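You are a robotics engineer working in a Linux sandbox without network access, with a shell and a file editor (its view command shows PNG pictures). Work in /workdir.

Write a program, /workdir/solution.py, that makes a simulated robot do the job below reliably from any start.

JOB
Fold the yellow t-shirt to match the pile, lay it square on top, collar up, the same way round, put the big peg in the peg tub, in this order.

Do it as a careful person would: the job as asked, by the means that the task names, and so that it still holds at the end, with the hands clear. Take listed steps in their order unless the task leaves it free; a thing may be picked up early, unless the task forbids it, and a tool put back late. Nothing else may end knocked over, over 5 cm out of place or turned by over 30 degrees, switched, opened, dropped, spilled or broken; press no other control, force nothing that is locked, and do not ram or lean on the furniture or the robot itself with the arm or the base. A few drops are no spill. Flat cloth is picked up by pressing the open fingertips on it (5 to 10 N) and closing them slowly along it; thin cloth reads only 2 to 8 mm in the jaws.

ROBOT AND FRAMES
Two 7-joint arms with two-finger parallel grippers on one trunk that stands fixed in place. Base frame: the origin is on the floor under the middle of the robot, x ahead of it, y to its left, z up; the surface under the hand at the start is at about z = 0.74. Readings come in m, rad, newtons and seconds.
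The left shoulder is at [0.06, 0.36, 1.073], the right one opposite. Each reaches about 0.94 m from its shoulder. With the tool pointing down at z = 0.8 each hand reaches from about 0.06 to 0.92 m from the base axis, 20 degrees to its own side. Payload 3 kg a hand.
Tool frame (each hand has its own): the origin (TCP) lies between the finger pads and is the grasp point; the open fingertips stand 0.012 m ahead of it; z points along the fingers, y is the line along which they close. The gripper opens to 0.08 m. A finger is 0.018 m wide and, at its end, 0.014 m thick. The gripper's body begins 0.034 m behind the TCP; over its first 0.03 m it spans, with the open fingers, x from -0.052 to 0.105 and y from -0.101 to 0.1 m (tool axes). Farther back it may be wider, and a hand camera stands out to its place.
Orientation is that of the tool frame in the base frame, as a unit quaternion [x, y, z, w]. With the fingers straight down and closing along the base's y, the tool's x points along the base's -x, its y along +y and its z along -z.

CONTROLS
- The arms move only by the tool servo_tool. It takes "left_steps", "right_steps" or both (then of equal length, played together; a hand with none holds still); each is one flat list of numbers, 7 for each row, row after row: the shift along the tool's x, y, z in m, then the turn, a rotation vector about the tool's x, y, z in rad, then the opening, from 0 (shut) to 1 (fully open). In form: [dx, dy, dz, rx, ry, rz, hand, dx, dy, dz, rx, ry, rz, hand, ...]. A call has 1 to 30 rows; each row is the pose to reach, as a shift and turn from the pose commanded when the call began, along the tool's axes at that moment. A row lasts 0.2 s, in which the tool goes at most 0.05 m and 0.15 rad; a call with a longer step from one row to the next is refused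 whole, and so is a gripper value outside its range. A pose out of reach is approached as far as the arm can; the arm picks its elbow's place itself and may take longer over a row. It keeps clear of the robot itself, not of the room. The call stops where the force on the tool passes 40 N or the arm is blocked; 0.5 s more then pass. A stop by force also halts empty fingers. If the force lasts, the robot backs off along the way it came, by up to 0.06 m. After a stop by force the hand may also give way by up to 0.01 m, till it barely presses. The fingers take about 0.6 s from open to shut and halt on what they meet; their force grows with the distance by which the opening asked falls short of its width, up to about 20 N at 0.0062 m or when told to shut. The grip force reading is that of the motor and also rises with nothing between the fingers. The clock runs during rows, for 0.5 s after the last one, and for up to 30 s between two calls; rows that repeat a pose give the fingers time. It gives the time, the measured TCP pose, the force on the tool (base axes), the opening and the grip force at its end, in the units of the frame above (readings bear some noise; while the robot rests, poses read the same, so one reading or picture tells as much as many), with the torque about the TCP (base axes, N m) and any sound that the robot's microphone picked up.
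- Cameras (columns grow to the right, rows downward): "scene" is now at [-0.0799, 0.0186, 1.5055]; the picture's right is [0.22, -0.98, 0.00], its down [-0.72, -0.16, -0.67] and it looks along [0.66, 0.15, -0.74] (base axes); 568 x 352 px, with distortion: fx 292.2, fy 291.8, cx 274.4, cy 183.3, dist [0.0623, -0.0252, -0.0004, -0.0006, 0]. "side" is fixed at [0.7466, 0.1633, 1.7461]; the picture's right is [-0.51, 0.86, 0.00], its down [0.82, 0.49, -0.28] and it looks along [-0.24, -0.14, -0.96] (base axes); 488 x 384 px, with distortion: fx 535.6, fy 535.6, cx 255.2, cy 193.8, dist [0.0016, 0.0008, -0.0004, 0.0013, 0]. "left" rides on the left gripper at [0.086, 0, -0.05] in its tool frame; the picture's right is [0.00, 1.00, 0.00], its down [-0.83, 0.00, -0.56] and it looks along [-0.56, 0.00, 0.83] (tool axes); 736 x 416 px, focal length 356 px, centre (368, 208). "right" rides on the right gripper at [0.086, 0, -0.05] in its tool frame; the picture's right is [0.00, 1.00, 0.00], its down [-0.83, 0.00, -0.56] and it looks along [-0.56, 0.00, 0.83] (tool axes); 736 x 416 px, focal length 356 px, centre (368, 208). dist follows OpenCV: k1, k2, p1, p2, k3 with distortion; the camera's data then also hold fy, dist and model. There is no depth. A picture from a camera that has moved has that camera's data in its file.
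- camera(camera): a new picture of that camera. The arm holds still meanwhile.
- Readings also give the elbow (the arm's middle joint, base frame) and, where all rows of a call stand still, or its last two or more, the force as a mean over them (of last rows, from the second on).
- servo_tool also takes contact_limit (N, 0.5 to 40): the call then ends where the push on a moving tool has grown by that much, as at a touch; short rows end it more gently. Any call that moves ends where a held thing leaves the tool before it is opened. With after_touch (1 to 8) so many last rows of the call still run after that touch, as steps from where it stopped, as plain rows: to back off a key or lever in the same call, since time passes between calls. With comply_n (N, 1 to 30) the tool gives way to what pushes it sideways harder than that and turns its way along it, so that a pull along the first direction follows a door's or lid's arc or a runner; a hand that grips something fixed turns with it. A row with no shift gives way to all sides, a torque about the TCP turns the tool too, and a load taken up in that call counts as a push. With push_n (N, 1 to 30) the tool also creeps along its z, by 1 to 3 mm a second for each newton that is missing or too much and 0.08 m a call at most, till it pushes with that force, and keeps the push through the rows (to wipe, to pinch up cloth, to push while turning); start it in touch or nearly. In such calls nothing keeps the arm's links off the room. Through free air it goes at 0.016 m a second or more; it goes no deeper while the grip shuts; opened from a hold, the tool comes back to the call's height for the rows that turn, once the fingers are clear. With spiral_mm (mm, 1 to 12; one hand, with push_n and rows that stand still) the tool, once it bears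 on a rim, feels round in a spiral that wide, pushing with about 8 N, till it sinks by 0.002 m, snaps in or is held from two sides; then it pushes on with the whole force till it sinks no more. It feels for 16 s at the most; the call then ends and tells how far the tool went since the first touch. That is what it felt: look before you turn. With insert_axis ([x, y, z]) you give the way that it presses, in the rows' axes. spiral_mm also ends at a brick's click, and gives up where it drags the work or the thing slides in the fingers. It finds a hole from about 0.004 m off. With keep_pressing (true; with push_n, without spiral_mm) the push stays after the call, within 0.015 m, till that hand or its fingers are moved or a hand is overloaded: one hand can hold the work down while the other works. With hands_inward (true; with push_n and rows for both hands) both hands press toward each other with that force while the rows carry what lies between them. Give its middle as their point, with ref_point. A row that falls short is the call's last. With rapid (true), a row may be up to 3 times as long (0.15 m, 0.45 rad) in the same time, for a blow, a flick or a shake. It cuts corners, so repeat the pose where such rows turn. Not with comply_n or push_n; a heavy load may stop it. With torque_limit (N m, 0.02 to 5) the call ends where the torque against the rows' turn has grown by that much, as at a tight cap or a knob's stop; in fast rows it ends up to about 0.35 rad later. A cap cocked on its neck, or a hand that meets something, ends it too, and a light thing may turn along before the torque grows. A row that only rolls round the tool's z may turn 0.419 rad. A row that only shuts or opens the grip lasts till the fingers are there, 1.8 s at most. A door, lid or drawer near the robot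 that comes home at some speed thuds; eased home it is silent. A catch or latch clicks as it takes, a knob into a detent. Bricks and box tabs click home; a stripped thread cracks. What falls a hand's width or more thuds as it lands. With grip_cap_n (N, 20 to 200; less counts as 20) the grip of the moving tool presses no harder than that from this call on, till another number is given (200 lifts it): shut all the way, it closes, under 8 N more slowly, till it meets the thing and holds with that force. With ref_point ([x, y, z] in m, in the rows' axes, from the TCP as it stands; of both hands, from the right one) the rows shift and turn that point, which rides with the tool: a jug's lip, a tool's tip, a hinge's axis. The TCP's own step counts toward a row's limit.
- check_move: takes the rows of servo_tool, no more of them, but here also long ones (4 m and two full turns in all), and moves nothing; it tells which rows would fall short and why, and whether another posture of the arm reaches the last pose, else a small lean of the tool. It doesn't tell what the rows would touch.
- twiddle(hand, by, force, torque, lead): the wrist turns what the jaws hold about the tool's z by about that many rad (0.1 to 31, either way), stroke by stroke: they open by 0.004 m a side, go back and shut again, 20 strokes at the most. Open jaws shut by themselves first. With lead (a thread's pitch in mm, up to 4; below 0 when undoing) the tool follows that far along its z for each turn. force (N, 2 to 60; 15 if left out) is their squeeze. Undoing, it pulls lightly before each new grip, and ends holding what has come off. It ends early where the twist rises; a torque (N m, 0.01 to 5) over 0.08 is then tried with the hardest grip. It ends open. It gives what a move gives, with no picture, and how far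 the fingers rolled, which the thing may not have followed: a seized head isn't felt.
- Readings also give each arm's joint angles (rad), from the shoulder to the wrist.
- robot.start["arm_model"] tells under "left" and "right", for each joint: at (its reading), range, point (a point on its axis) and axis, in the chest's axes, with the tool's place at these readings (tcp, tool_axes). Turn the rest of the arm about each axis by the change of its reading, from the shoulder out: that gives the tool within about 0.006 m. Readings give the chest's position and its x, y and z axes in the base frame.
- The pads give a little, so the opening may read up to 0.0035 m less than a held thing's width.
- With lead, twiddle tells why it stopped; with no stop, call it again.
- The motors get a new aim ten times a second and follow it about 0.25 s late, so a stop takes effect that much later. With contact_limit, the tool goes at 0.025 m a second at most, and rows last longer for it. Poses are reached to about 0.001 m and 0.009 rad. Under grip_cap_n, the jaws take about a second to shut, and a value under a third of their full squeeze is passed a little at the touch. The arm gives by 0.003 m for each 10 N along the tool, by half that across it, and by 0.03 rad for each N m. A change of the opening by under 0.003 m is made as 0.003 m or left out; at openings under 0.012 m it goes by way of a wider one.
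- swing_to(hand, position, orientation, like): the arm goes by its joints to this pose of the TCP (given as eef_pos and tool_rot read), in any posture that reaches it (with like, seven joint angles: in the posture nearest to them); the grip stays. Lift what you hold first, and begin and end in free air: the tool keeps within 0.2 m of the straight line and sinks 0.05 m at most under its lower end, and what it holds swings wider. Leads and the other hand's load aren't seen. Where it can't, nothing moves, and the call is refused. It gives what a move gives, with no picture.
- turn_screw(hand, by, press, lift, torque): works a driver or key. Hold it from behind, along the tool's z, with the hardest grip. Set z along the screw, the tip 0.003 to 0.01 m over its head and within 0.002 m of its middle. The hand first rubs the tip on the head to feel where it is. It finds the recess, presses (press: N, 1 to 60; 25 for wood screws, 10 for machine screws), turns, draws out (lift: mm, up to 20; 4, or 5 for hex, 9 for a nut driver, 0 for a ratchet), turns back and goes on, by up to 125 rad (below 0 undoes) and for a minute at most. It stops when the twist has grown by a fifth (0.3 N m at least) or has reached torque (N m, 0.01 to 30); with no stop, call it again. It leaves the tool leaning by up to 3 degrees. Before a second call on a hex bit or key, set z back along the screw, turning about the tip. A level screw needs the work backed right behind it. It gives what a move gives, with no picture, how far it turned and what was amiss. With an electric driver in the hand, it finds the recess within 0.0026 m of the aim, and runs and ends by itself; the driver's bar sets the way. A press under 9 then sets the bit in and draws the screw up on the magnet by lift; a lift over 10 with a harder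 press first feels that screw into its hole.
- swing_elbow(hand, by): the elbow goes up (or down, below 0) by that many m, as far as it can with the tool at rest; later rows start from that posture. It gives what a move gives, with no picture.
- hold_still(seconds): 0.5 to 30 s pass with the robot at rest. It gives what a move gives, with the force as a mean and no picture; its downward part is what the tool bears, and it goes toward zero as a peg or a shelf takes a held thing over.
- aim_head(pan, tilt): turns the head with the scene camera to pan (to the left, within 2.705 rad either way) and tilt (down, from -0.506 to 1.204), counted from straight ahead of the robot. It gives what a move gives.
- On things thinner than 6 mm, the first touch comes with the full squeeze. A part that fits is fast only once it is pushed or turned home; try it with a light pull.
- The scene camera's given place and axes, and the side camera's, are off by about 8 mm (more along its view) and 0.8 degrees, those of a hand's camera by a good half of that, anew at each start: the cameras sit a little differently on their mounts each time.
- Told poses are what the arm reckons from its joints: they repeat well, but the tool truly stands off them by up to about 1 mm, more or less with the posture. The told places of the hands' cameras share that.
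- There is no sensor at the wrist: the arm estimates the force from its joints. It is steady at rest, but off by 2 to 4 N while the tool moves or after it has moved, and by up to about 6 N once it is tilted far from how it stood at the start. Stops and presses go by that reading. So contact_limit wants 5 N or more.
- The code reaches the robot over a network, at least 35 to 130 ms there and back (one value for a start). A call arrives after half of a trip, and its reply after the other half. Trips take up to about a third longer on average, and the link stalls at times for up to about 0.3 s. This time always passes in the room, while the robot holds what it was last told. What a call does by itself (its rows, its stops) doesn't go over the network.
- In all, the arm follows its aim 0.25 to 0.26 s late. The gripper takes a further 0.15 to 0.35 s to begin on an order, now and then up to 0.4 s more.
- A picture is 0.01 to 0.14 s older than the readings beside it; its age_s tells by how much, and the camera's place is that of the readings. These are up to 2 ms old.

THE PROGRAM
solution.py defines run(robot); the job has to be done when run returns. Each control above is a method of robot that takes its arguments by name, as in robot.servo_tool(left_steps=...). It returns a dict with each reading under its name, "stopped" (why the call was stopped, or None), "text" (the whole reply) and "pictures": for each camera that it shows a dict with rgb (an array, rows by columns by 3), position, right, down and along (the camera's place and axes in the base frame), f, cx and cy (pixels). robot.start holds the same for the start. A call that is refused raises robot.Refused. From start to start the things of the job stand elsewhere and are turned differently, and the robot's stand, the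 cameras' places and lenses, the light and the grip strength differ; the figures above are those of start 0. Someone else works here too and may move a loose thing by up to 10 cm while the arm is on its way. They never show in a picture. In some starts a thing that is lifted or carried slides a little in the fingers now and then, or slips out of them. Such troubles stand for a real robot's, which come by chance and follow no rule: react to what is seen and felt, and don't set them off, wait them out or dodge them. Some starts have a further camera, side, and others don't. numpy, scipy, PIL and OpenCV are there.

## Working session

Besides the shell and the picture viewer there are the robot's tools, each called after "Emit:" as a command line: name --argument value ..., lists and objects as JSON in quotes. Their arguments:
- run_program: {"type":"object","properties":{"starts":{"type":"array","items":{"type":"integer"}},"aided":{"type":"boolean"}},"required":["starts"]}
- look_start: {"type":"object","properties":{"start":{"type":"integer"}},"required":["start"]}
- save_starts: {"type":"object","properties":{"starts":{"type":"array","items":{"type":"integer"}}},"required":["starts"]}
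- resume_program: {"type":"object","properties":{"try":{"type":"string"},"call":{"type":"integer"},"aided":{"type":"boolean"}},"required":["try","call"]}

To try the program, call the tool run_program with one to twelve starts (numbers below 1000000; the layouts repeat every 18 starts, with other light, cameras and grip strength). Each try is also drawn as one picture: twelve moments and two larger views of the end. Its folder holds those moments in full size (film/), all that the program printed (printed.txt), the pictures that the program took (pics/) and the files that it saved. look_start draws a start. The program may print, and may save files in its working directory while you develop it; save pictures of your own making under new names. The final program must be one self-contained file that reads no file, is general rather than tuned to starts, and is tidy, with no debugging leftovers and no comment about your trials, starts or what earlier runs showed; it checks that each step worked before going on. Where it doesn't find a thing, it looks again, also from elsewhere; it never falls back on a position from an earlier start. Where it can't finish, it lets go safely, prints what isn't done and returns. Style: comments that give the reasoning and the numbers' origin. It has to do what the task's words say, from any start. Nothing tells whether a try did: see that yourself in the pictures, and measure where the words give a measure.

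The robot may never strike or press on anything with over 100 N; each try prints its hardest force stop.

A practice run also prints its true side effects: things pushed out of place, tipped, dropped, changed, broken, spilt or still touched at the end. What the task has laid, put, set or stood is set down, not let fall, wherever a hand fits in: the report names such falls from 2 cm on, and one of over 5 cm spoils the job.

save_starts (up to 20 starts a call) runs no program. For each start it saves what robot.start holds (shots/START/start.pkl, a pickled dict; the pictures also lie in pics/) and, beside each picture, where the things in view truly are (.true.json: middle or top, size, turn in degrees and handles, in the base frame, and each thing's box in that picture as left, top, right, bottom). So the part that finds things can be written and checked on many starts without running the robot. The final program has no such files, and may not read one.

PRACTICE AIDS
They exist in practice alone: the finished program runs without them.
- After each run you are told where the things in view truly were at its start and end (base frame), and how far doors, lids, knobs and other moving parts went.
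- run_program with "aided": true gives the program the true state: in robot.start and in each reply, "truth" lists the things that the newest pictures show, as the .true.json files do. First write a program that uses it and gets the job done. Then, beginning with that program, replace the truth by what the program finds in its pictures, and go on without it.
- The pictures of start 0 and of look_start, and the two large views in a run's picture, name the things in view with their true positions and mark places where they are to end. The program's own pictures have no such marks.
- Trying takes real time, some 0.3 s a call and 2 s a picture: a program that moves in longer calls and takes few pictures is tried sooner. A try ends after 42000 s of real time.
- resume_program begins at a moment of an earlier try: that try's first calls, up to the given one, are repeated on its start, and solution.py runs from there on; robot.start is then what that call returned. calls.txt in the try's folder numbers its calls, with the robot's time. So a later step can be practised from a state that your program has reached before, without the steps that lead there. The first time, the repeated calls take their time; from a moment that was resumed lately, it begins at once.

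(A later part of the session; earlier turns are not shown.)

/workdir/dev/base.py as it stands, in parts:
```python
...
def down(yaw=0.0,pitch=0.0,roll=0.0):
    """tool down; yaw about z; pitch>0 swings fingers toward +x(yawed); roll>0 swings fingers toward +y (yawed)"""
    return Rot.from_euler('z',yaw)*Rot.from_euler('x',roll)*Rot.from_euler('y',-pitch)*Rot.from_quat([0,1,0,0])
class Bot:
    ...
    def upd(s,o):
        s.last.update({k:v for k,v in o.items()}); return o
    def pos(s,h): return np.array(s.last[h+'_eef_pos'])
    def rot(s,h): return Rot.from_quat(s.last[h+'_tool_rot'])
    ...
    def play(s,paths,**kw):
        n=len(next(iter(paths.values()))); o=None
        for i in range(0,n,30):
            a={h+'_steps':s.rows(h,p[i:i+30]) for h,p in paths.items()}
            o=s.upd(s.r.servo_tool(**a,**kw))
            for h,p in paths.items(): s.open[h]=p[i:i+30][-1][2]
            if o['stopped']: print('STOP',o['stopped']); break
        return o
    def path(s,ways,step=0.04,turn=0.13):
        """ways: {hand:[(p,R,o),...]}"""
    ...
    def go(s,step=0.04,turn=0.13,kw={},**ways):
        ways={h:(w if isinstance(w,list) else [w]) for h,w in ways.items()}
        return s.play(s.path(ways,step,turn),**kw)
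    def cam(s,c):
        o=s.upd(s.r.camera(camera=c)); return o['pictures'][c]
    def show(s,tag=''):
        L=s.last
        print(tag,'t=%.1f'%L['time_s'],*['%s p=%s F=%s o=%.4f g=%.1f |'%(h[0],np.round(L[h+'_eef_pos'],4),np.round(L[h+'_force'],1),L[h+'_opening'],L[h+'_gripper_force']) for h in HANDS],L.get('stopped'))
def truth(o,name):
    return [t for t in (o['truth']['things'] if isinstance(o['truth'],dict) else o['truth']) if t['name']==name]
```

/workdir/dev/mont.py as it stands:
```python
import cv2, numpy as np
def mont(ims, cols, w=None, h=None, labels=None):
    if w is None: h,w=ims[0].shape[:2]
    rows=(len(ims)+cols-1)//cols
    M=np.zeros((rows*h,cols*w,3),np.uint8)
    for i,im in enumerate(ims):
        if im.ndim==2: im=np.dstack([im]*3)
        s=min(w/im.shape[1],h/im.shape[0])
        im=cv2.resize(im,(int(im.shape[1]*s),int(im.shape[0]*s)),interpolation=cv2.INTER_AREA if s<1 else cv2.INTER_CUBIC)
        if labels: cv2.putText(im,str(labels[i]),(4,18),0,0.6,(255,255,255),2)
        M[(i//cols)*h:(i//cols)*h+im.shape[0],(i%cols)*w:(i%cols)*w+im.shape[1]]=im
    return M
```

Emit:
run_program --starts '[0]' --aided true

```text
start 0: the program ran to its end; ended at 8 s after 9 calls; force stops 0; side effects: none; picture: runs/003_start0/film.png
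truly, at the start (base frame, m): yellow t-shirt middle [0.519, 0.344, 0.762], its own corners (two of the hem, then the upper outer ends) [[0.47, 0.318, 0.743], [0.523, 0.35, 0.742], [0.555, 0.283, 0.741], [0.47, 0.456, 0.742]], the middle of its top edge [0.563, 0.381, 0.742], 22% lying open; big peg middle [0.694, -0.053, 0.748], turned -11.0 degrees; peg tub top [0.65, -0.256, 0.744], turned 26.0 degrees; peg tub middle [0.65, -0.256, 0.765], turned 26.0 degrees; folded yellow t-shirt middle [0.41, -0.269, 0.771], turned -92.0 degrees; folded yellow t-shirt middle [0.409, -0.28, 0.75], turned -95.0 degrees
truly, at the end (base frame, m): yellow t-shirt middle [0.519, 0.344, 0.762], its own corners (two of the hem, then the upper outer ends) [[0.47, 0.318, 0.743], [0.523, 0.35, 0.742], [0.555, 0.283, 0.741], [0.47, 0.456, 0.742]], the middle of its top edge [0.563, 0.381, 0.742], 22% lying open; big peg middle [0.694, -0.053, 0.748], turned -11.0 degrees; peg tub top [0.65, -0.256, 0.744], turned 26.0 degrees
s': [[0.624, 0.38, 0.75], [0.458, 0.457, 0.745], [0.41, 0.321, 0.755], [0.527, 0.249, 0.757]], 'top_z': 0.805, 'own_corners': [[0.47, 0.318, 0.743], [0.523, 0.35, 0.742], [0.555, 0.283, 0.741], [0.47, 0.456, 0.742]], 'lies_open': 0.22, 'neck': [0.563, 0.381, 0.742]}, {'name': 'big peg', 'centre': [0.694, -0.053, 0.748], 'size': [0.072, 0.02, 0.016], 'yaw': -11.0, 'tilt': 0, 'foot_top_z': [0.74, 0.756]}, {'name': 'peg tub', 'top': [0.65, -0.256, 0.744], 'size': [0.075, 0.075], 'yaw': 26.0}, {'name': 'peg tub', 'centre': [0.65, -0.256, 0.765], 'size': [0.12, 0.12, 0.05], 'yaw': 26.0, 'tilt': 0, 'foot_top_z': [0.74, 0.79]}, {'name': 'folded yellow t-shirt', 'centre': [0.41, -0.269, 0.771], 'size': [0.189, 0.229, 0.021], 'yaw': -92.0, 'tilt': 0, 'foot_top_z': [0.761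, 0.782]}, {'name': 'folded yellow t-shirt', 'centre': [0.409, -0.28, 0.75], 'size': [0.189, 0.229, 0.021], 'yaw': -95.0, 'tilt': 0, 'foot_top_z': [0.738, 0.762]}]
/workdir/runs/003_start0 ['.link', 'solution.py', 'printed.txt', 'pics']
time_s: 1.8
left_eef_pos: [0.4497, 0.3404, 1.0499]
left_tool_rot: [0.001, 0.956, -0.001, -0.294]
left_force: [0.1, 0.7, 4.4]
left_ft_torque: [-0.01, -0.15, -0.21]
left_opening: 0.08
left_gripper_force: 0.1
left_joint angles: [0.031, -0.066, 0.005, 2.169, 0.023, 1.637, 0.03]
left_elbow: [0.1211, 0.3581, 1.3939]
right_eef_pos: [0.4203, -0.2701, 1.0505]
right_tool_rot: [0.0, 0.956, 0.001, -0.294]
right_force: [-0.3, 0.7, 0.5]
right_ft_torque: [-0.19, -0.18, -0.09]
right_opening: 0.08
right_gripper_force: 0.0
right_joint angles: [0.112, -0.131, 0.07, 2.243, 0.112, 1.621, 0.15]
right_elbow: [0.0989, -0.35, 1.3971]
left joints allow a turn about the tool's z of: [3.665, -1.92]
right joints allow a turn about the tool's z of: [1.92, -3.84]
chest position: [-0.0001, -0.0001, 1.0728]
chest axes: [[1.0, -0.0002, 0.0002], [0.0002, 1.0, 0.0], [-0.0002, 0.0, 1.0]]
head pan, tilt: [0.218, 0.833]
dict_keys(['stopped', 'text', 'time_s', 'left_eef_pos', 'left_tool_rot', 'left_force', 'left_ft_torque', 'left_opening', 'left_gripper_force', 'left_joint angles', 'left_elbow', 'right_eef_pos', 'right_tool_rot', 'right_force', 'right_ft_torque', 'right_opening', 'right_gripper_force', 'right_joint angles', 'right_elbow', "left joints allow a turn about the tool's z of", "right joints allow a turn about the tool's z of", 'chest position', 'chest axes', 'head pan, tilt', 'truth', 'pictures']) dict_keys([])
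taken dict_keys(['stopped', 'text', 'taken', 'truth', 'pictures'])
7.073930501937866
```

```bash
cd /workdir; ls -R runs | tail -60
```

```text
runs:
002_start8
003_start0

runs/002_start8:
pics

runs/002_start8/pics:
000_left.json
000_left.png
000_right.json
000_right.png
000_scene.json
000_scene.png
000_side.json
000_side.png

runs/003_start0:
calls.txt
film
film.png
pics
printed.txt
solution.py

runs/003_start0/film:
00_0s.png
01_0s.png
02_6s.png
03_6s.png
04_6s.png
05_6s.png
06_8s.png
07_8s.png
08_8s.png
09_8s.png
10_8s.png
11_8s.png

runs/003_start0/pics:
000_left.json
000_left.png
000_right.json
000_right.png
000_scene.json
000_scene.png
000_side.json
000_side.png
002_left.json
002_left.png
003_right.json
003_right.png
005_right.json
005_right.png
008_right.json
008_right.png
010_scene.json
010_scene.png
```

```bash
cd /workdir/dev; cat > show.py <<'E'
import sys,glob,cv2,os
from mont import mont
# show.py out cols w h files...
out,cols,w,h=sys.argv[1],int(sys.argv[2]),int(sys.argv[3]),int(sys.argv[4]); fs=sys.argv[5:]
cv2.imwrite('/workdir/pics/'+out+'.jpg',mont([cv2.imread(f) for f in fs],cols,w,h,[os.path.basename(f)[:-4] for f in fs]),[1,92])
E
cd ..; python3 dev/show.py m 2 736 416 runs/003_start0/pics/0{02,03,05,08}*.png; cat runs/003_start0/calls.txt
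```

```text
1 1.8 s servo_tool
2 1.8 s camera
3 1.9 s camera
4 4.7 s servo_tool
5 4.7 s camera
6 6.5 s servo_tool
7 6.5 s camera
8 8.3 s aim_head
9 8.3 s camera
```

View /workdir/pics/m.jpg

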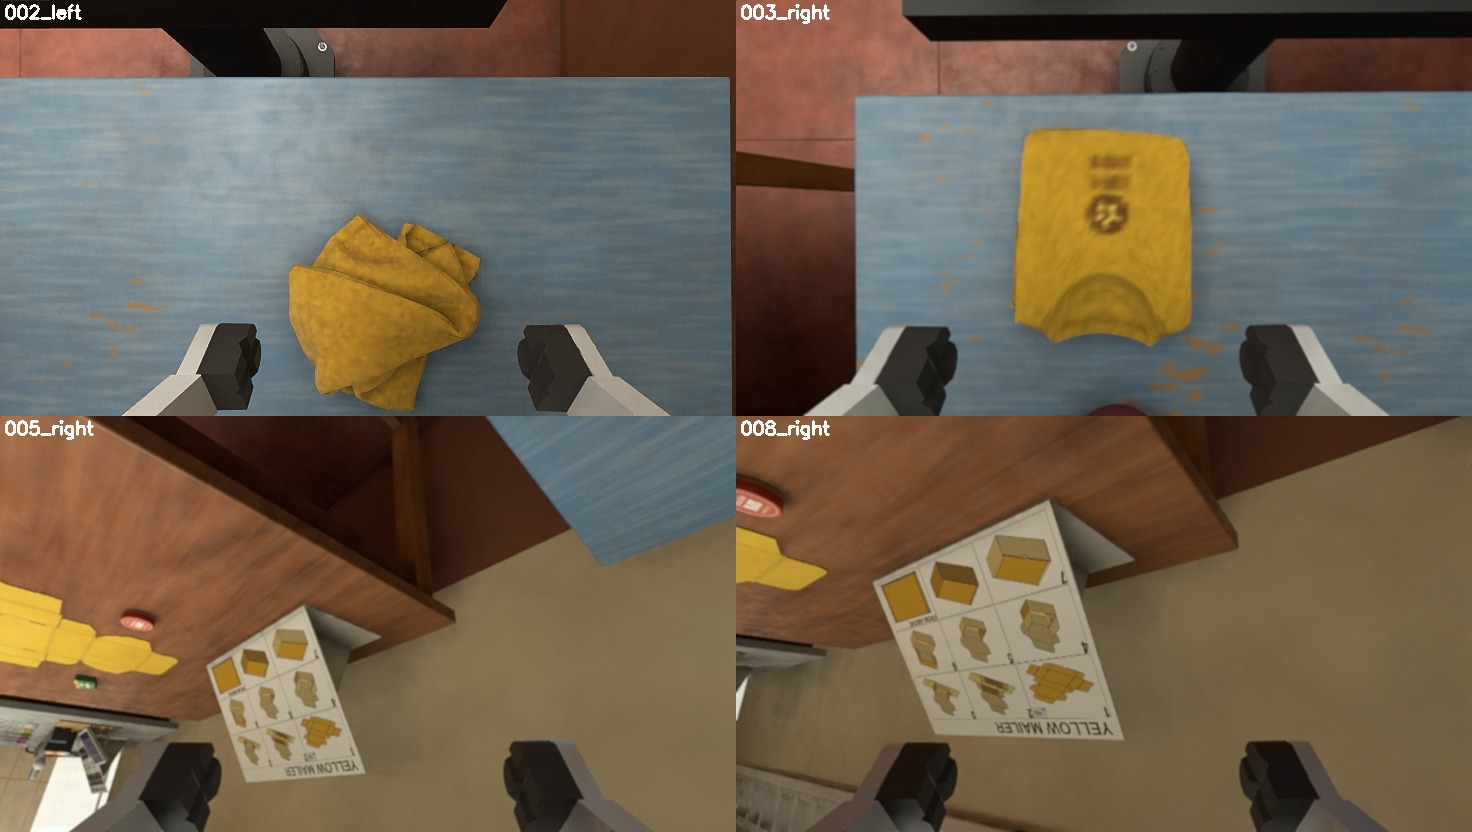

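View /workdir/runs/003_start0/film.png

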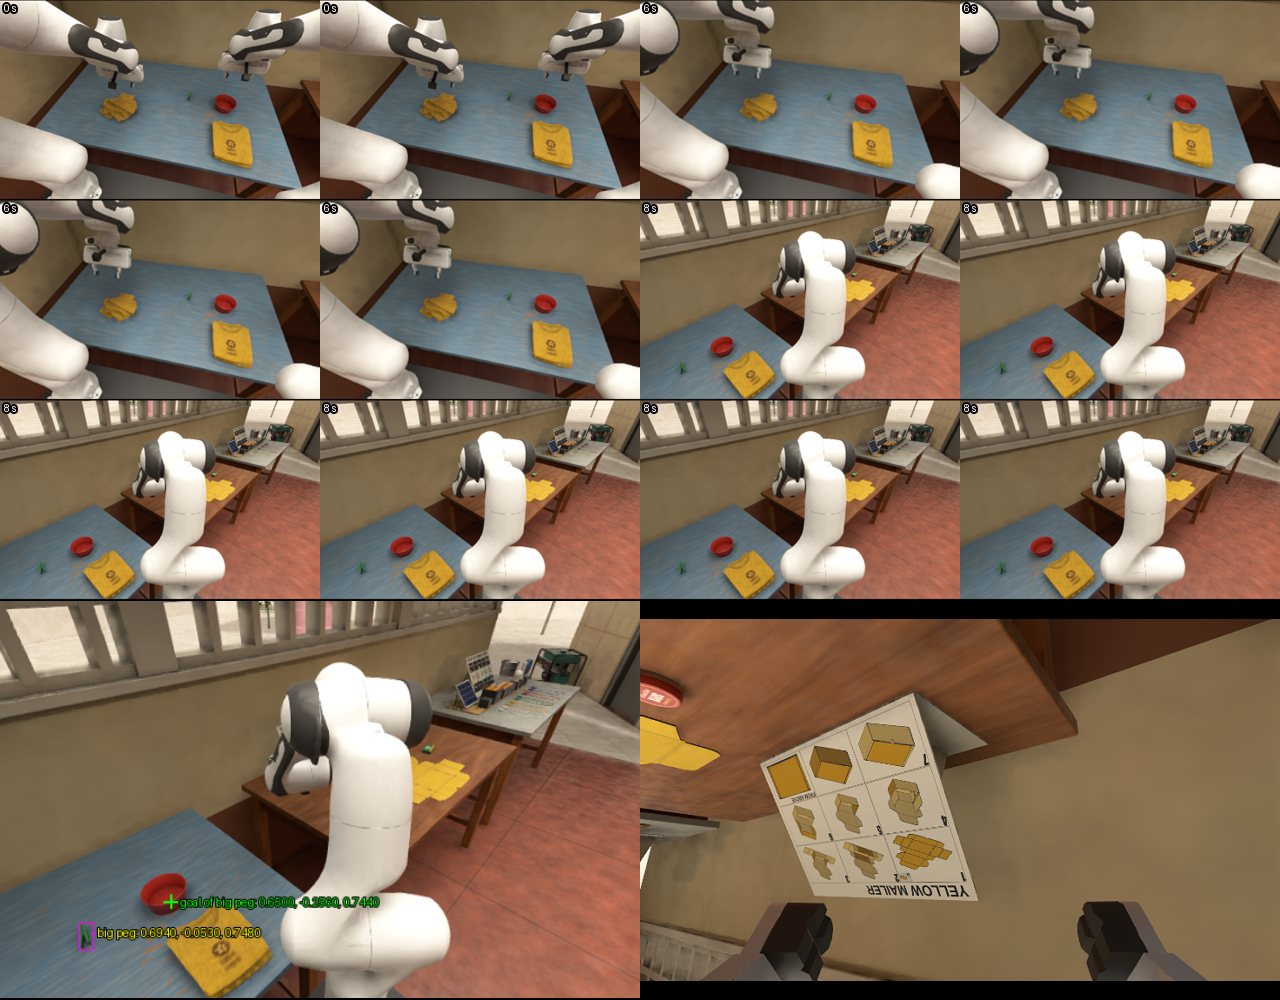

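```bash
cd /workdir; cat > dev/e2.py <<'E'
def st(o):
    t=truth(o,'yellow t-shirt')
    if t: print('   T',{k:t[0].get(k) for k in ('centre','own_corners','neck','lies_open')})
def run(robot):
    b=Bot(robot); t0=time.time()
    p=np.array([0.475,0.44,0.80])
    b.go(left=[(p+[0,0,0.05],down(0),0.6),(p+[0,0,-0.03],None,None)],right=[([0.45,-0.25,1.1],down(0)),(None,)])
    b.show('above'); b.cam('left')
    o=b.play({'left':[(b.pos('left'),down(0),0.6)]*8},push_n=7); b.show('push'); print(o['text'][-300:],time.time()-t0)
    b.cam('left')
    o=b.play({'left':[(b.pos('left'),down(0),0.6*(1-i/7)) for i in range(8)]+[(b.pos('left'),down(0),0)]*2},push_n=7); b.show('close'); print(time.time()-t0)
    b.cam('left')
    b.go(left=([0.5,0.3,1.0],)); b.show('up'); print(time.time()-t0); st(robot.camera(camera='scene'))
    b.go(left=([0.55,0.15,1.4],)); b.show('up'); print(time.time()-t0); st(robot.camera(camera='scene'))
    b.upd(robot.aim_head(pan=0.2,tilt=0.5)); st(robot.camera(camera='scene'))
    b.cam('left')
    print(time.time()-t0)
E
cat dev/base.py dev/e2.py > solution.py
```

```text
(no output)
```

Emit:
run_program --starts '[0]' --aided true

```text
start 0: the program ran to its end; ended at 16 s after 13 calls; force stops 0; side effects: school tee is still touched; picture: runs/004_start0/film.png
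truly, at the start (base frame, m): yellow t-shirt middle [0.519, 0.344, 0.762], its own corners (two of the hem, then the upper outer ends) [[0.47, 0.318, 0.743], [0.523, 0.35, 0.742], [0.555, 0.283, 0.741], [0.47, 0.456, 0.742]], the middle of its top edge [0.563, 0.381, 0.742], 22% lying open; big peg middle [0.694, -0.053, 0.748], turned -11.0 degrees; peg tub top [0.65, -0.256, 0.744], turned 26.0 degrees; peg tub middle [0.65, -0.256, 0.765], turned 26.0 degrees; folded yellow t-shirt middle [0.41, -0.269, 0.771], turned -92.0 degrees; folded yellow t-shirt middle [0.409, -0.28, 0.75], turned -95.0 degrees
truly, at the end (base frame, m): yellow t-shirt middle [0.573, 0.146, 1.252], its own corners (two of the hem, then the upper outer ends) [[0.535, 0.131, 1.237], [0.558, 0.138, 1.155], [0.615, 0.105, 1.076], [0.469, 0.134, 1.228]], the middle of its top edge [0.599, 0.207, 1.143], 12% lying open; big peg middle [0.694, -0.053, 0.748], turned -11.0 degrees; peg tub top [0.65, -0.256, 0.744], turned 26.0 degrees; folded yellow t-shirt middle [0.41, -0.269, 0.771], turned -92.0 degrees; folded yellow t-shirt middle [0.409, -0.28, 0.75], turned -95.0 degrees; peg tub middle [0.65, -0.256, 0.765], turned 26.0 degrees
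above t=2.4 l p=[0.4752 0.4402 0.7703] F=[0.5 0.3 2.8] o=0.0481 g=0.1 | r p=[ 0.45   -0.25    1.0997] F=[-0.7 -0.5  0.5] o=0.0800 g=0.0 | None
push t=4.6 l p=[0.4755 0.4398 0.7638] F=[-0.4  0.4  5.9] o=0.0480 g=0.0 | r p=[ 0.4502 -0.25    1.0996] F=[-0.3 -0.1  0.4] o=0.0800 g=0.1 | None
les: [0.164, -0.461, 0.099, 2.463, 0.049, 1.138, 0.234]
right_elbow: [-0.0071, -0.3631, 1.393]
left joints allow a turn about the tool's z of: [4.363, -3.142]
chest position: [-0.0, -0.0001, 1.0728]
chest axes: [[1.0, 0.0, 0.0001], [0.0, 1.0, 0.0], [-0.0001, 0.0, 1.0]]
head pan, tilt: [0.218, 0.833] 24.562133312225342
close t=9.6 l p=[0.4752 0.4396 0.7629] F=[-1.1  0.9  5.8] o=0.0042 g=20.1 | r p=[ 0.4501 -0.25    1.0996] F=[0.3 0.  0.9] o=0.0800 g=0.1 | None
78.3304705619812
up t=11.6 l p=[0.4991 0.301  0.9986] F=[-0.5  1.6  0.6] o=0.0040 g=19.6 | r p=[ 0.4503 -0.2498  1.0995] F=[0.5 0.  0. ] o=0.0800 g=0.1 | None
100.04045629501343
   T {'centre': [0.524, 0.299, 0.855], 'own_corners': [[0.487, 0.279, 0.835], [0.507, 0.296, 0.756], [0.555, 0.283, 0.741], [0.438, 0.262, 0.824]], 'neck': [0.543, 0.365, 0.747], 'lies_open': 0.12}
up t=14.6 l p=[0.5497 0.1502 1.4007] F=[ 0.  -0.1  0.3] o=0.0040 g=19.4 | r p=[ 0.4503 -0.2502  1.0996] F=[ 1.4 -0.6  0.4] o=0.0800 g=0.0 | None
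123.76736783981323
   T {'centre': [0.573, 0.145, 1.252], 'own_corners': [[0.534, 0.132, 1.237], [0.556, 0.139, 1.155], [0.62, 0.096, 1.076], [0.468, 0.139, 1.228]], 'neck': [0.598, 0.207, 1.143], 'lies_open': 0.13}
   T {'centre': [0.573, 0.148, 1.252], 'own_corners': [[0.535, 0.132, 1.237], [0.559, 0.14, 1.155], [0.617, 0.11, 1.075], [0.47, 0.133, 1.228]], 'neck': [0.598, 0.21, 1.143], 'lies_open': 0.13}
136.35989046096802
```

```bash
cd /workdir; d=$(ls -d runs/* | tail -1); cat $d/printed.txt | cut -c1-400; python3 dev/show.py m 3 600 360 $(ls $d/pics/*.png | grep -v /000_)
```

```text
above t=2.4 l p=[0.4752 0.4402 0.7703] F=[0.5 0.3 2.8] o=0.0481 g=0.1 | r p=[ 0.45   -0.25    1.0997] F=[-0.7 -0.5  0.5] o=0.0800 g=0.0 | None
push t=4.6 l p=[0.4755 0.4398 0.7638] F=[-0.4  0.4  5.9] o=0.0480 g=0.0 | r p=[ 0.4502 -0.25    1.0996] F=[-0.3 -0.1  0.4] o=0.0800 g=0.1 | None
les: [0.164, -0.461, 0.099, 2.463, 0.049, 1.138, 0.234]
right_elbow: [-0.0071, -0.3631, 1.393]
left joints allow a turn about the tool's z of: [4.363, -3.142]
chest position: [-0.0, -0.0001, 1.0728]
chest axes: [[1.0, 0.0, 0.0001], [0.0, 1.0, 0.0], [-0.0001, 0.0, 1.0]]
head pan, tilt: [0.218, 0.833] 24.562133312225342
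close t=9.6 l p=[0.4752 0.4396 0.7629] F=[-1.1  0.9  5.8] o=0.0042 g=20.1 | r p=[ 0.4501 -0.25    1.0996] F=[0.3 0.  0.9] o=0.0800 g=0.1 | None
78.3304705619812
up t=11.6 l p=[0.4991 0.301  0.9986] F=[-0.5  1.6  0.6] o=0.0040 g=19.6 | r p=[ 0.4503 -0.2498  1.0995] F=[0.5 0.  0. ] o=0.0800 g=0.1 | None
100.04045629501343
   T {'centre': [0.524, 0.299, 0.855], 'own_corners': [[0.487, 0.279, 0.835], [0.507, 0.296, 0.756], [0.555, 0.283, 0.741], [0.438, 0.262, 0.824]], 'neck': [0.543, 0.365, 0.747], 'lies_open': 0.12}
up t=14.6 l p=[0.5497 0.1502 1.4007] F=[ 0.  -0.1  0.3] o=0.0040 g=19.4 | r p=[ 0.4503 -0.2502  1.0996] F=[ 1.4 -0.6  0.4] o=0.0800 g=0.0 | None
123.76736783981323
   T {'centre': [0.573, 0.145, 1.252], 'own_corners': [[0.534, 0.132, 1.237], [0.556, 0.139, 1.155], [0.62, 0.096, 1.076], [0.468, 0.139, 1.228]], 'neck': [0.598, 0.207, 1.143], 'lies_open': 0.13}
   T {'centre': [0.573, 0.148, 1.252], 'own_corners': [[0.535, 0.132, 1.237], [0.559, 0.14, 1.155], [0.617, 0.11, 1.075], [0.47, 0.133, 1.228]], 'neck': [0.598, 0.21, 1.143], 'lies_open': 0.13}
136.35989046096802
```

View /workdir/pics/m.jpg

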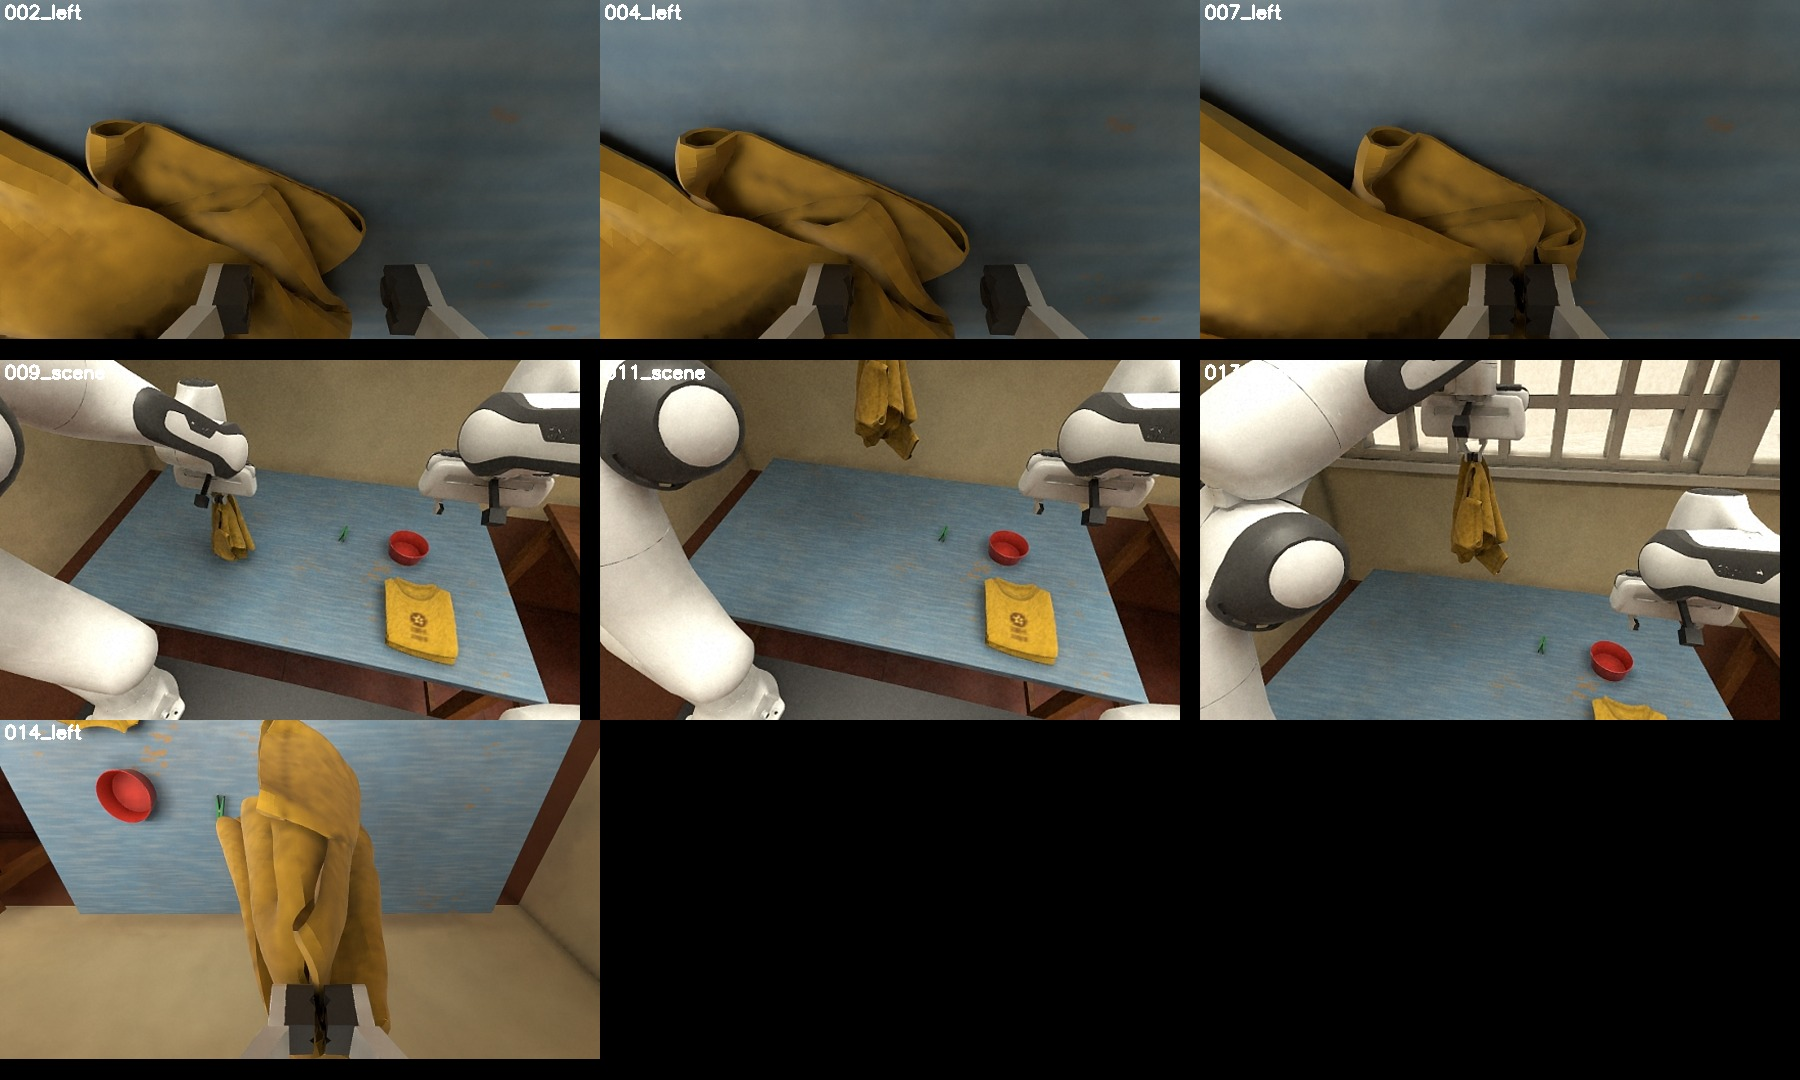

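```bash
cd /workdir; which gcc g++ cc clang tcc rustc go as ld; python3 -c "
import pkgutil; print([m.name for m in pkgutil.iter_modules() if 'site-packages' in str(m.module_finder)])"
cat > dev/vis.py <<'E'
TABLE_Z=0.74
def project(cam,P):
    d=np.asarray(P,float)-cam['position']
    z=np.maximum(d@cam['along'],1e-3); x=d@cam['right']/z; y=d@cam['down']/z
    if cam.get('dist') is not None:
        k1,k2,p1,p2,k3=cam['dist']; r2=np.minimum(x*x+y*y,3.0); k=1+r2*(k1+r2*(k2+r2*k3))
        x,y=x*k+2*p1*x*y+p2*(r2+2*x*x),y*k+p1*(r2+2*y*y)+2*p2*x*y
    return np.stack([cam['cx']+cam['f']*x,cam['cy']+cam.get('fy',cam['f'])*y],-1)
X1,Y1,RES=1.15,0.95,0.002
SHAPE=(500,850)
def to_xy(cr):
    cr=np.asarray(cr,float); return np.stack([X1-cr[...,1]*RES,Y1-cr[...,0]*RES],-1)
def to_px(xy):
    xy=np.asarray(xy,float); return np.stack([(Y1-xy[...,1])/RES,(X1-xy[...,0])/RES],-1)
GRID=to_xy(np.stack(np.meshgrid(np.arange(SHAPE[1]),np.arange(SHAPE[0])),-1))
def top(cam,z=TABLE_Z+0.004,img=None):
    uv=project(cam,np.dstack([GRID,np.full(SHAPE,z)])).astype(np.float32)
    return cv2.remap(cam['rgb'] if img is None else img,uv[...,0],uv[...,1],cv2.INTER_LINEAR)
E
cat > dev/lib.py <<'E'
import json,glob,os,sys
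exec(open('/workdir/dev/base.py').read()); exec(open('/workdir/dev/vis.py').read())
from mont import mont
def load(f):
    c=json.load(open(f[:-4]+'.json')); c={k:(np.array(v) if isinstance(v,list) else v) for k,v in c.items()}
    c['rgb']=cv2.imread(f)[...,::-1].copy(); return c
def save(name,im): cv2.imwrite('/workdir/pics/'+name+'.jpg',im[...,::-1],[1,92])
E
cd dev; python3 -c "
from lib import *
ims=[]
for i in range(18):
    d=pickle.load(open(f'../shots/{i}/start.pkl','rb')); T=json.load(open(f'../shots/{i}/pics/000_scene.true.json'))['things']
    c=d['pictures']['scene']; ims.append(top(c))
    s=[t for t in T if t['name']=='yellow t-shirt'][0]
    out=[]
    for cn in ('scene','left','right'):
        c=d['pictures'][cn]
        for P in (s['centre'],[t for t in T if t['name'].startswith('folded')][0]['centre']+np.array([0,0.06,0]),np.array(s['centre'])+[0,-0.2,0]):
            u,v=project(c,P).astype(int)
            if 4<u<c['rgb'].shape[1]-4 and 4<v<c['rgb'].shape[0]-4: out.append(cn[0]+str(np.median(c['rgb'][v-3:v+4,u-3:u+4].reshape(-1,3),0).astype(int).tolist()))
    print(i,*out)
save('m',mont(ims,4,425,250,list(range(18))))
"
```

```text
['OpenGL', 'PIL', 'absl', 'etils', 'fsspec', 'glfw', 'importlib_resources', 'mujoco', 'numpy', 'scipy', 'typing_extensions', 'zipp']
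0 s[146, 108, 33] s[215, 165, 52] s[106, 123, 131] l[132, 95, 28] l[112, 130, 138]
1 s[185, 142, 50] s[214, 165, 58] s[109, 126, 137] l[202, 159, 57] l[131, 151, 162] r[113, 131, 142]
2 s[168, 119, 38] s[199, 145, 44] s[103, 116, 118] l[164, 115, 34] l[104, 114, 115]
3 s[162, 119, 38] s[181, 133, 41] s[96, 108, 114]
4 s[185, 141, 48] s[202, 156, 53] s[107, 130, 145] r[173, 135, 37] r[86, 112, 125]
5 s[172, 126, 42] s[197, 148, 47] s[96, 115, 122] r[171, 128, 34] r[83, 101, 112]
6 s[131, 96, 28] s[161, 123, 35] s[76, 92, 96] l[150, 105, 30] l[94, 108, 112] r[187, 141, 39] r[91, 111, 118]
7 s[173, 133, 44] s[189, 146, 48] s[98, 116, 123] l[211, 156, 51] l[148, 156, 155] r[226, 177, 52] r[136, 153, 157]
8 s[195, 149, 50] s[232, 180, 63] s[120, 136, 142] l[177, 133, 43] l[119, 133, 141]
9 s[199, 153, 54] s[225, 173, 57] s[121, 147, 162]
10 s[121, 91, 30] s[193, 152, 50] s[85, 106, 119] l[100, 75, 25] l[89, 109, 124]
11 s[178, 133, 43] s[217, 165, 54] s[108, 125, 131] l[149, 111, 33] l[98, 113, 117] r[97, 112, 116]
12 s[152, 120, 39] s[171, 136, 42] s[93, 111, 118]
13 s[177, 134, 49] s[233, 177, 59] s[117, 143, 157]
14 s[189, 150, 52] s[212, 168, 55] s[122, 145, 155]
15 s[177, 115, 32] s[180, 115, 30] s[100, 99, 95]
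16 s[183, 142, 47] s[199, 155, 49] s[102, 122, 130] r[104, 131, 146]
17 s[191, 130, 41] s[235, 164, 51] s[117, 120, 119] l[163, 119, 37] l[110, 121, 125] r[89, 105, 113]which: no gcc in (/usr/local/sbin:/usr/local/bin:/usr/sbin:/usr/bin:/sbin:/bin)
which: no g++ in (/usr/local/sbin:/usr/local/bin:/usr/sbin:/usr/bin:/sbin:/bin)
which: no cc in (/usr/local/sbin:/usr/local/bin:/usr/sbin:/usr/bin:/sbin:/bin)
which: no clang in (/usr/local/sbin:/usr/local/bin:/usr/sbin:/usr/bin:/sbin:/bin)
which: no tcc in (/usr/local/sbin:/usr/local/bin:/usr/sbin:/usr/bin:/sbin:/bin)
which: no rustc in (/usr/local/sbin:/usr/local/bin:/usr/sbin:/usr/bin:/sbin:/bin)
which: no go in (/usr/local/sbin:/usr/local/bin:/usr/sbin:/usr/bin:/sbin:/bin)
which: no as in (/usr/local/sbin:/usr/local/bin:/usr/sbin:/usr/bin:/sbin:/bin)
which: no ld in (/usr/local/sbin:/usr/local/bin:/usr/sbin:/usr/bin:/sbin:/bin)
```

View /workdir/pics/m.jpg

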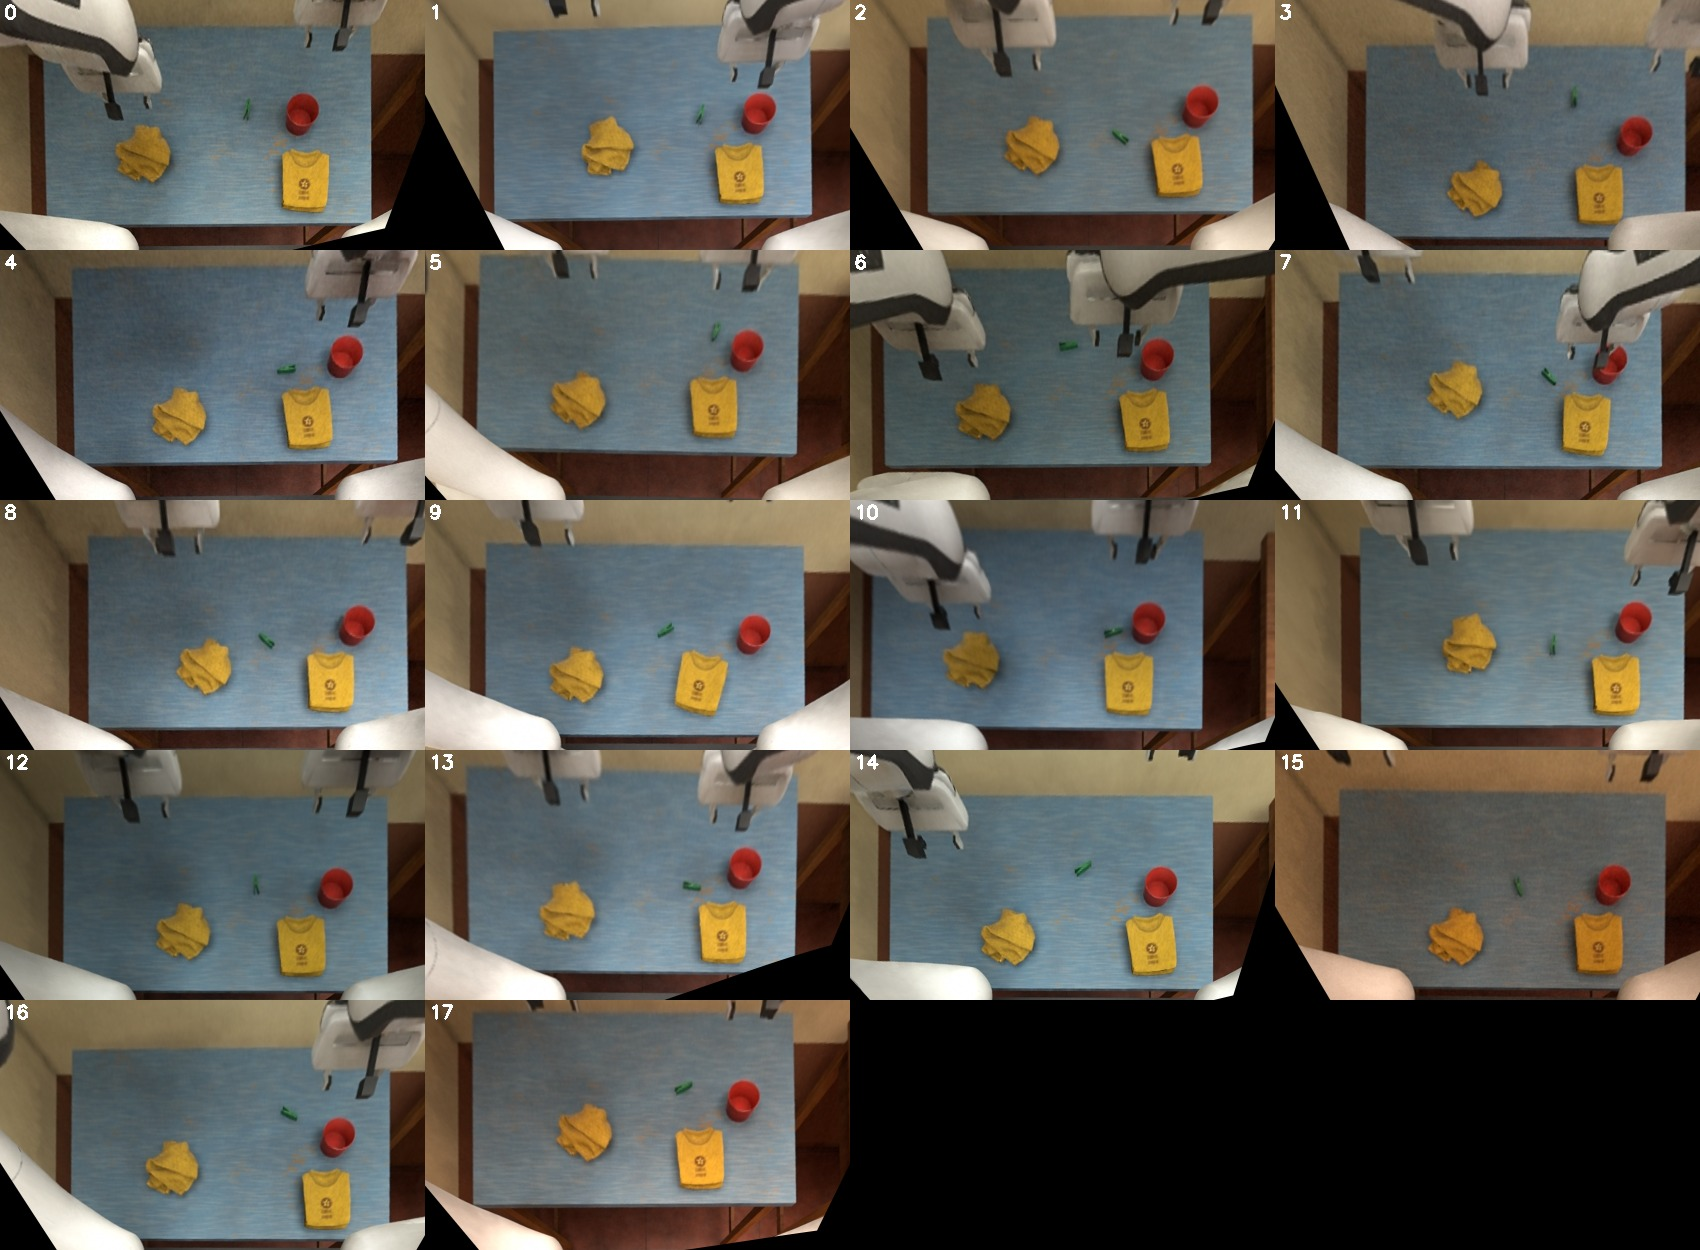

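```bash
cd /workdir; cat >> dev/vis.py <<'E'
def yellow(img):
    f=cv2.GaussianBlur(img,(0,0),0.8).astype(np.float32)+1; r,g,b=f[...,0],f[...,1],f[...,2]
    return ((b/g<0.55)&(g/r>0.56)&(g/r<0.95)&(r>35)).astype(np.uint8)
def blob(mask,near=None,ymin=-1):
    m=cv2.morphologyEx(mask,cv2.MORPH_OPEN,np.ones((3,3),np.uint8))
    n,lab,stats,cen=cv2.connectedComponentsWithStats(m)
    best=None
    for i in range(1,n):
        if stats[i,4]*RES**2<0.003 or to_xy(cen[i])[1]<ymin: continue
        sc=-stats[i,4] if near is None else np.linalg.norm(GRID[lab==i]-near,axis=1).min()
        if best is None or sc<best[0]: best=(sc,i)
    return None if best is None else (lab==best[1]).astype(np.uint8)
E
cat > dev/ops.py <<'E'
T0=time.time()
def log(*a): print('[%4.0f]'%(time.time()-T0),*a,flush=True)
def st(o,tag=''):
    t=truth(o,'yellow t-shirt') if 'truth' in o else None
    if t: log('   T',tag,{k:t[0].get(k) for k in ('own_corners','neck','lies_open')})
    return t[0] if t else None
def yaw_for(closing,prefer=0.0):
    """yaw that has the fingers close along this direction"""
    a=np.arctan2(closing[1],closing[0])-np.pi/2
    return (a-prefer+np.pi/2)%np.pi-np.pi/2+prefer
def P(xy,z): return np.array([xy[0],xy[1],z])
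def pinch(b,hands,n_close=4,push=7,wait=3):
    paths={}
    for h in hands:
        p,R,o=b.pos(h),b.rot(h),b.open[h]
        ops=[o]*wait+[o*(1-(i+1)/n_close) for i in range(n_close)]+[0]*2
        paths[h]=[(p+R.apply([0.0003*(i%2),0,0]),R,v) for i,v in enumerate(ops)]
    b.play(paths,push_n=push); b.show('pinch'); log()
def snap(b,c='scene',tag=''):
    o=b.r.camera(camera=c); b.truth=st(o,tag); return o['pictures'][c]
E
cat > dev/e3.py <<'E'
def tail(b,h,d,near):
    """other hand takes the end of the cloth that lies farthest along d"""
    cam=snap(b); m=blob(yellow(top(cam)),near); pts=GRID[m>0]; pts=pts[np.linalg.norm(pts-near,axis=1)<0.2]
    tip=pts[np.argmax(pts@d)]; loc=pts[np.linalg.norm(pts-tip,axis=1)<0.045].mean(0); u=(loc-tip)/np.linalg.norm(loc-tip)
    log('tip',tip,u)
    return tip,u
def run(robot):
    b=Bot(robot); S=truth(robot.start,'yellow t-shirt')[0]
    b.upd(robot.aim_head(pan=0.35,tilt=0.85))
    c=np.array(S['own_corners'][3][:2]); u=np.array(S['centre'][:2])-c; u/=np.linalg.norm(u)
    p=c+0.004*u; R=down(yaw_for([-u[1],u[0]]))
    b.go(left=[(P(p,0.85),R,0.35),(P(p,0.765),None,None)],right=[([0.45,-0.25,1.0],down(0)),(None,)],step=0.048)
    b.cam('left'); pinch(b,['left']); b.cam('left')
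    x=0.5
    b.go(left=[(P(p,1.0),),([x,0.12,1.40],down(0))],step=0.048); b.show('up'); snap(b)
    b.go(left=[([x,0.12,1.33],),([x,0.45,1.05],)],right=[(None,),([x,0.0,0.95],down(0),0.45)],step=0.048); b.show('laid')
    tip,u=tail(b,'right',np.array([0,-1.]),np.array([x,0.15])); b.cam('right')
    p=tip+0.022*u; R=down(yaw_for([-u[1],u[0]]))
    b.go(right=[(P(p,0.80),R,0.45),(P(p,0.758),)],step=0.048); b.cam('right'); pinch(b,['right']); b.cam('right'); snap(b)
    b.go(left=[([x,0.55,1.15],down(0))],right=[([x,0.0,1.15],down(0))],step=0.048); b.show('both'); snap(b)
    b.go(left=[([x,0.575,1.15],down(0))],right=[([x,-0.025,1.15],down(0))],step=0.01); b.show('both'); snap(b)
E
cat dev/base.py dev/vis.py dev/ops.py dev/e3.py > solution.py
```

```text
(no output)
```

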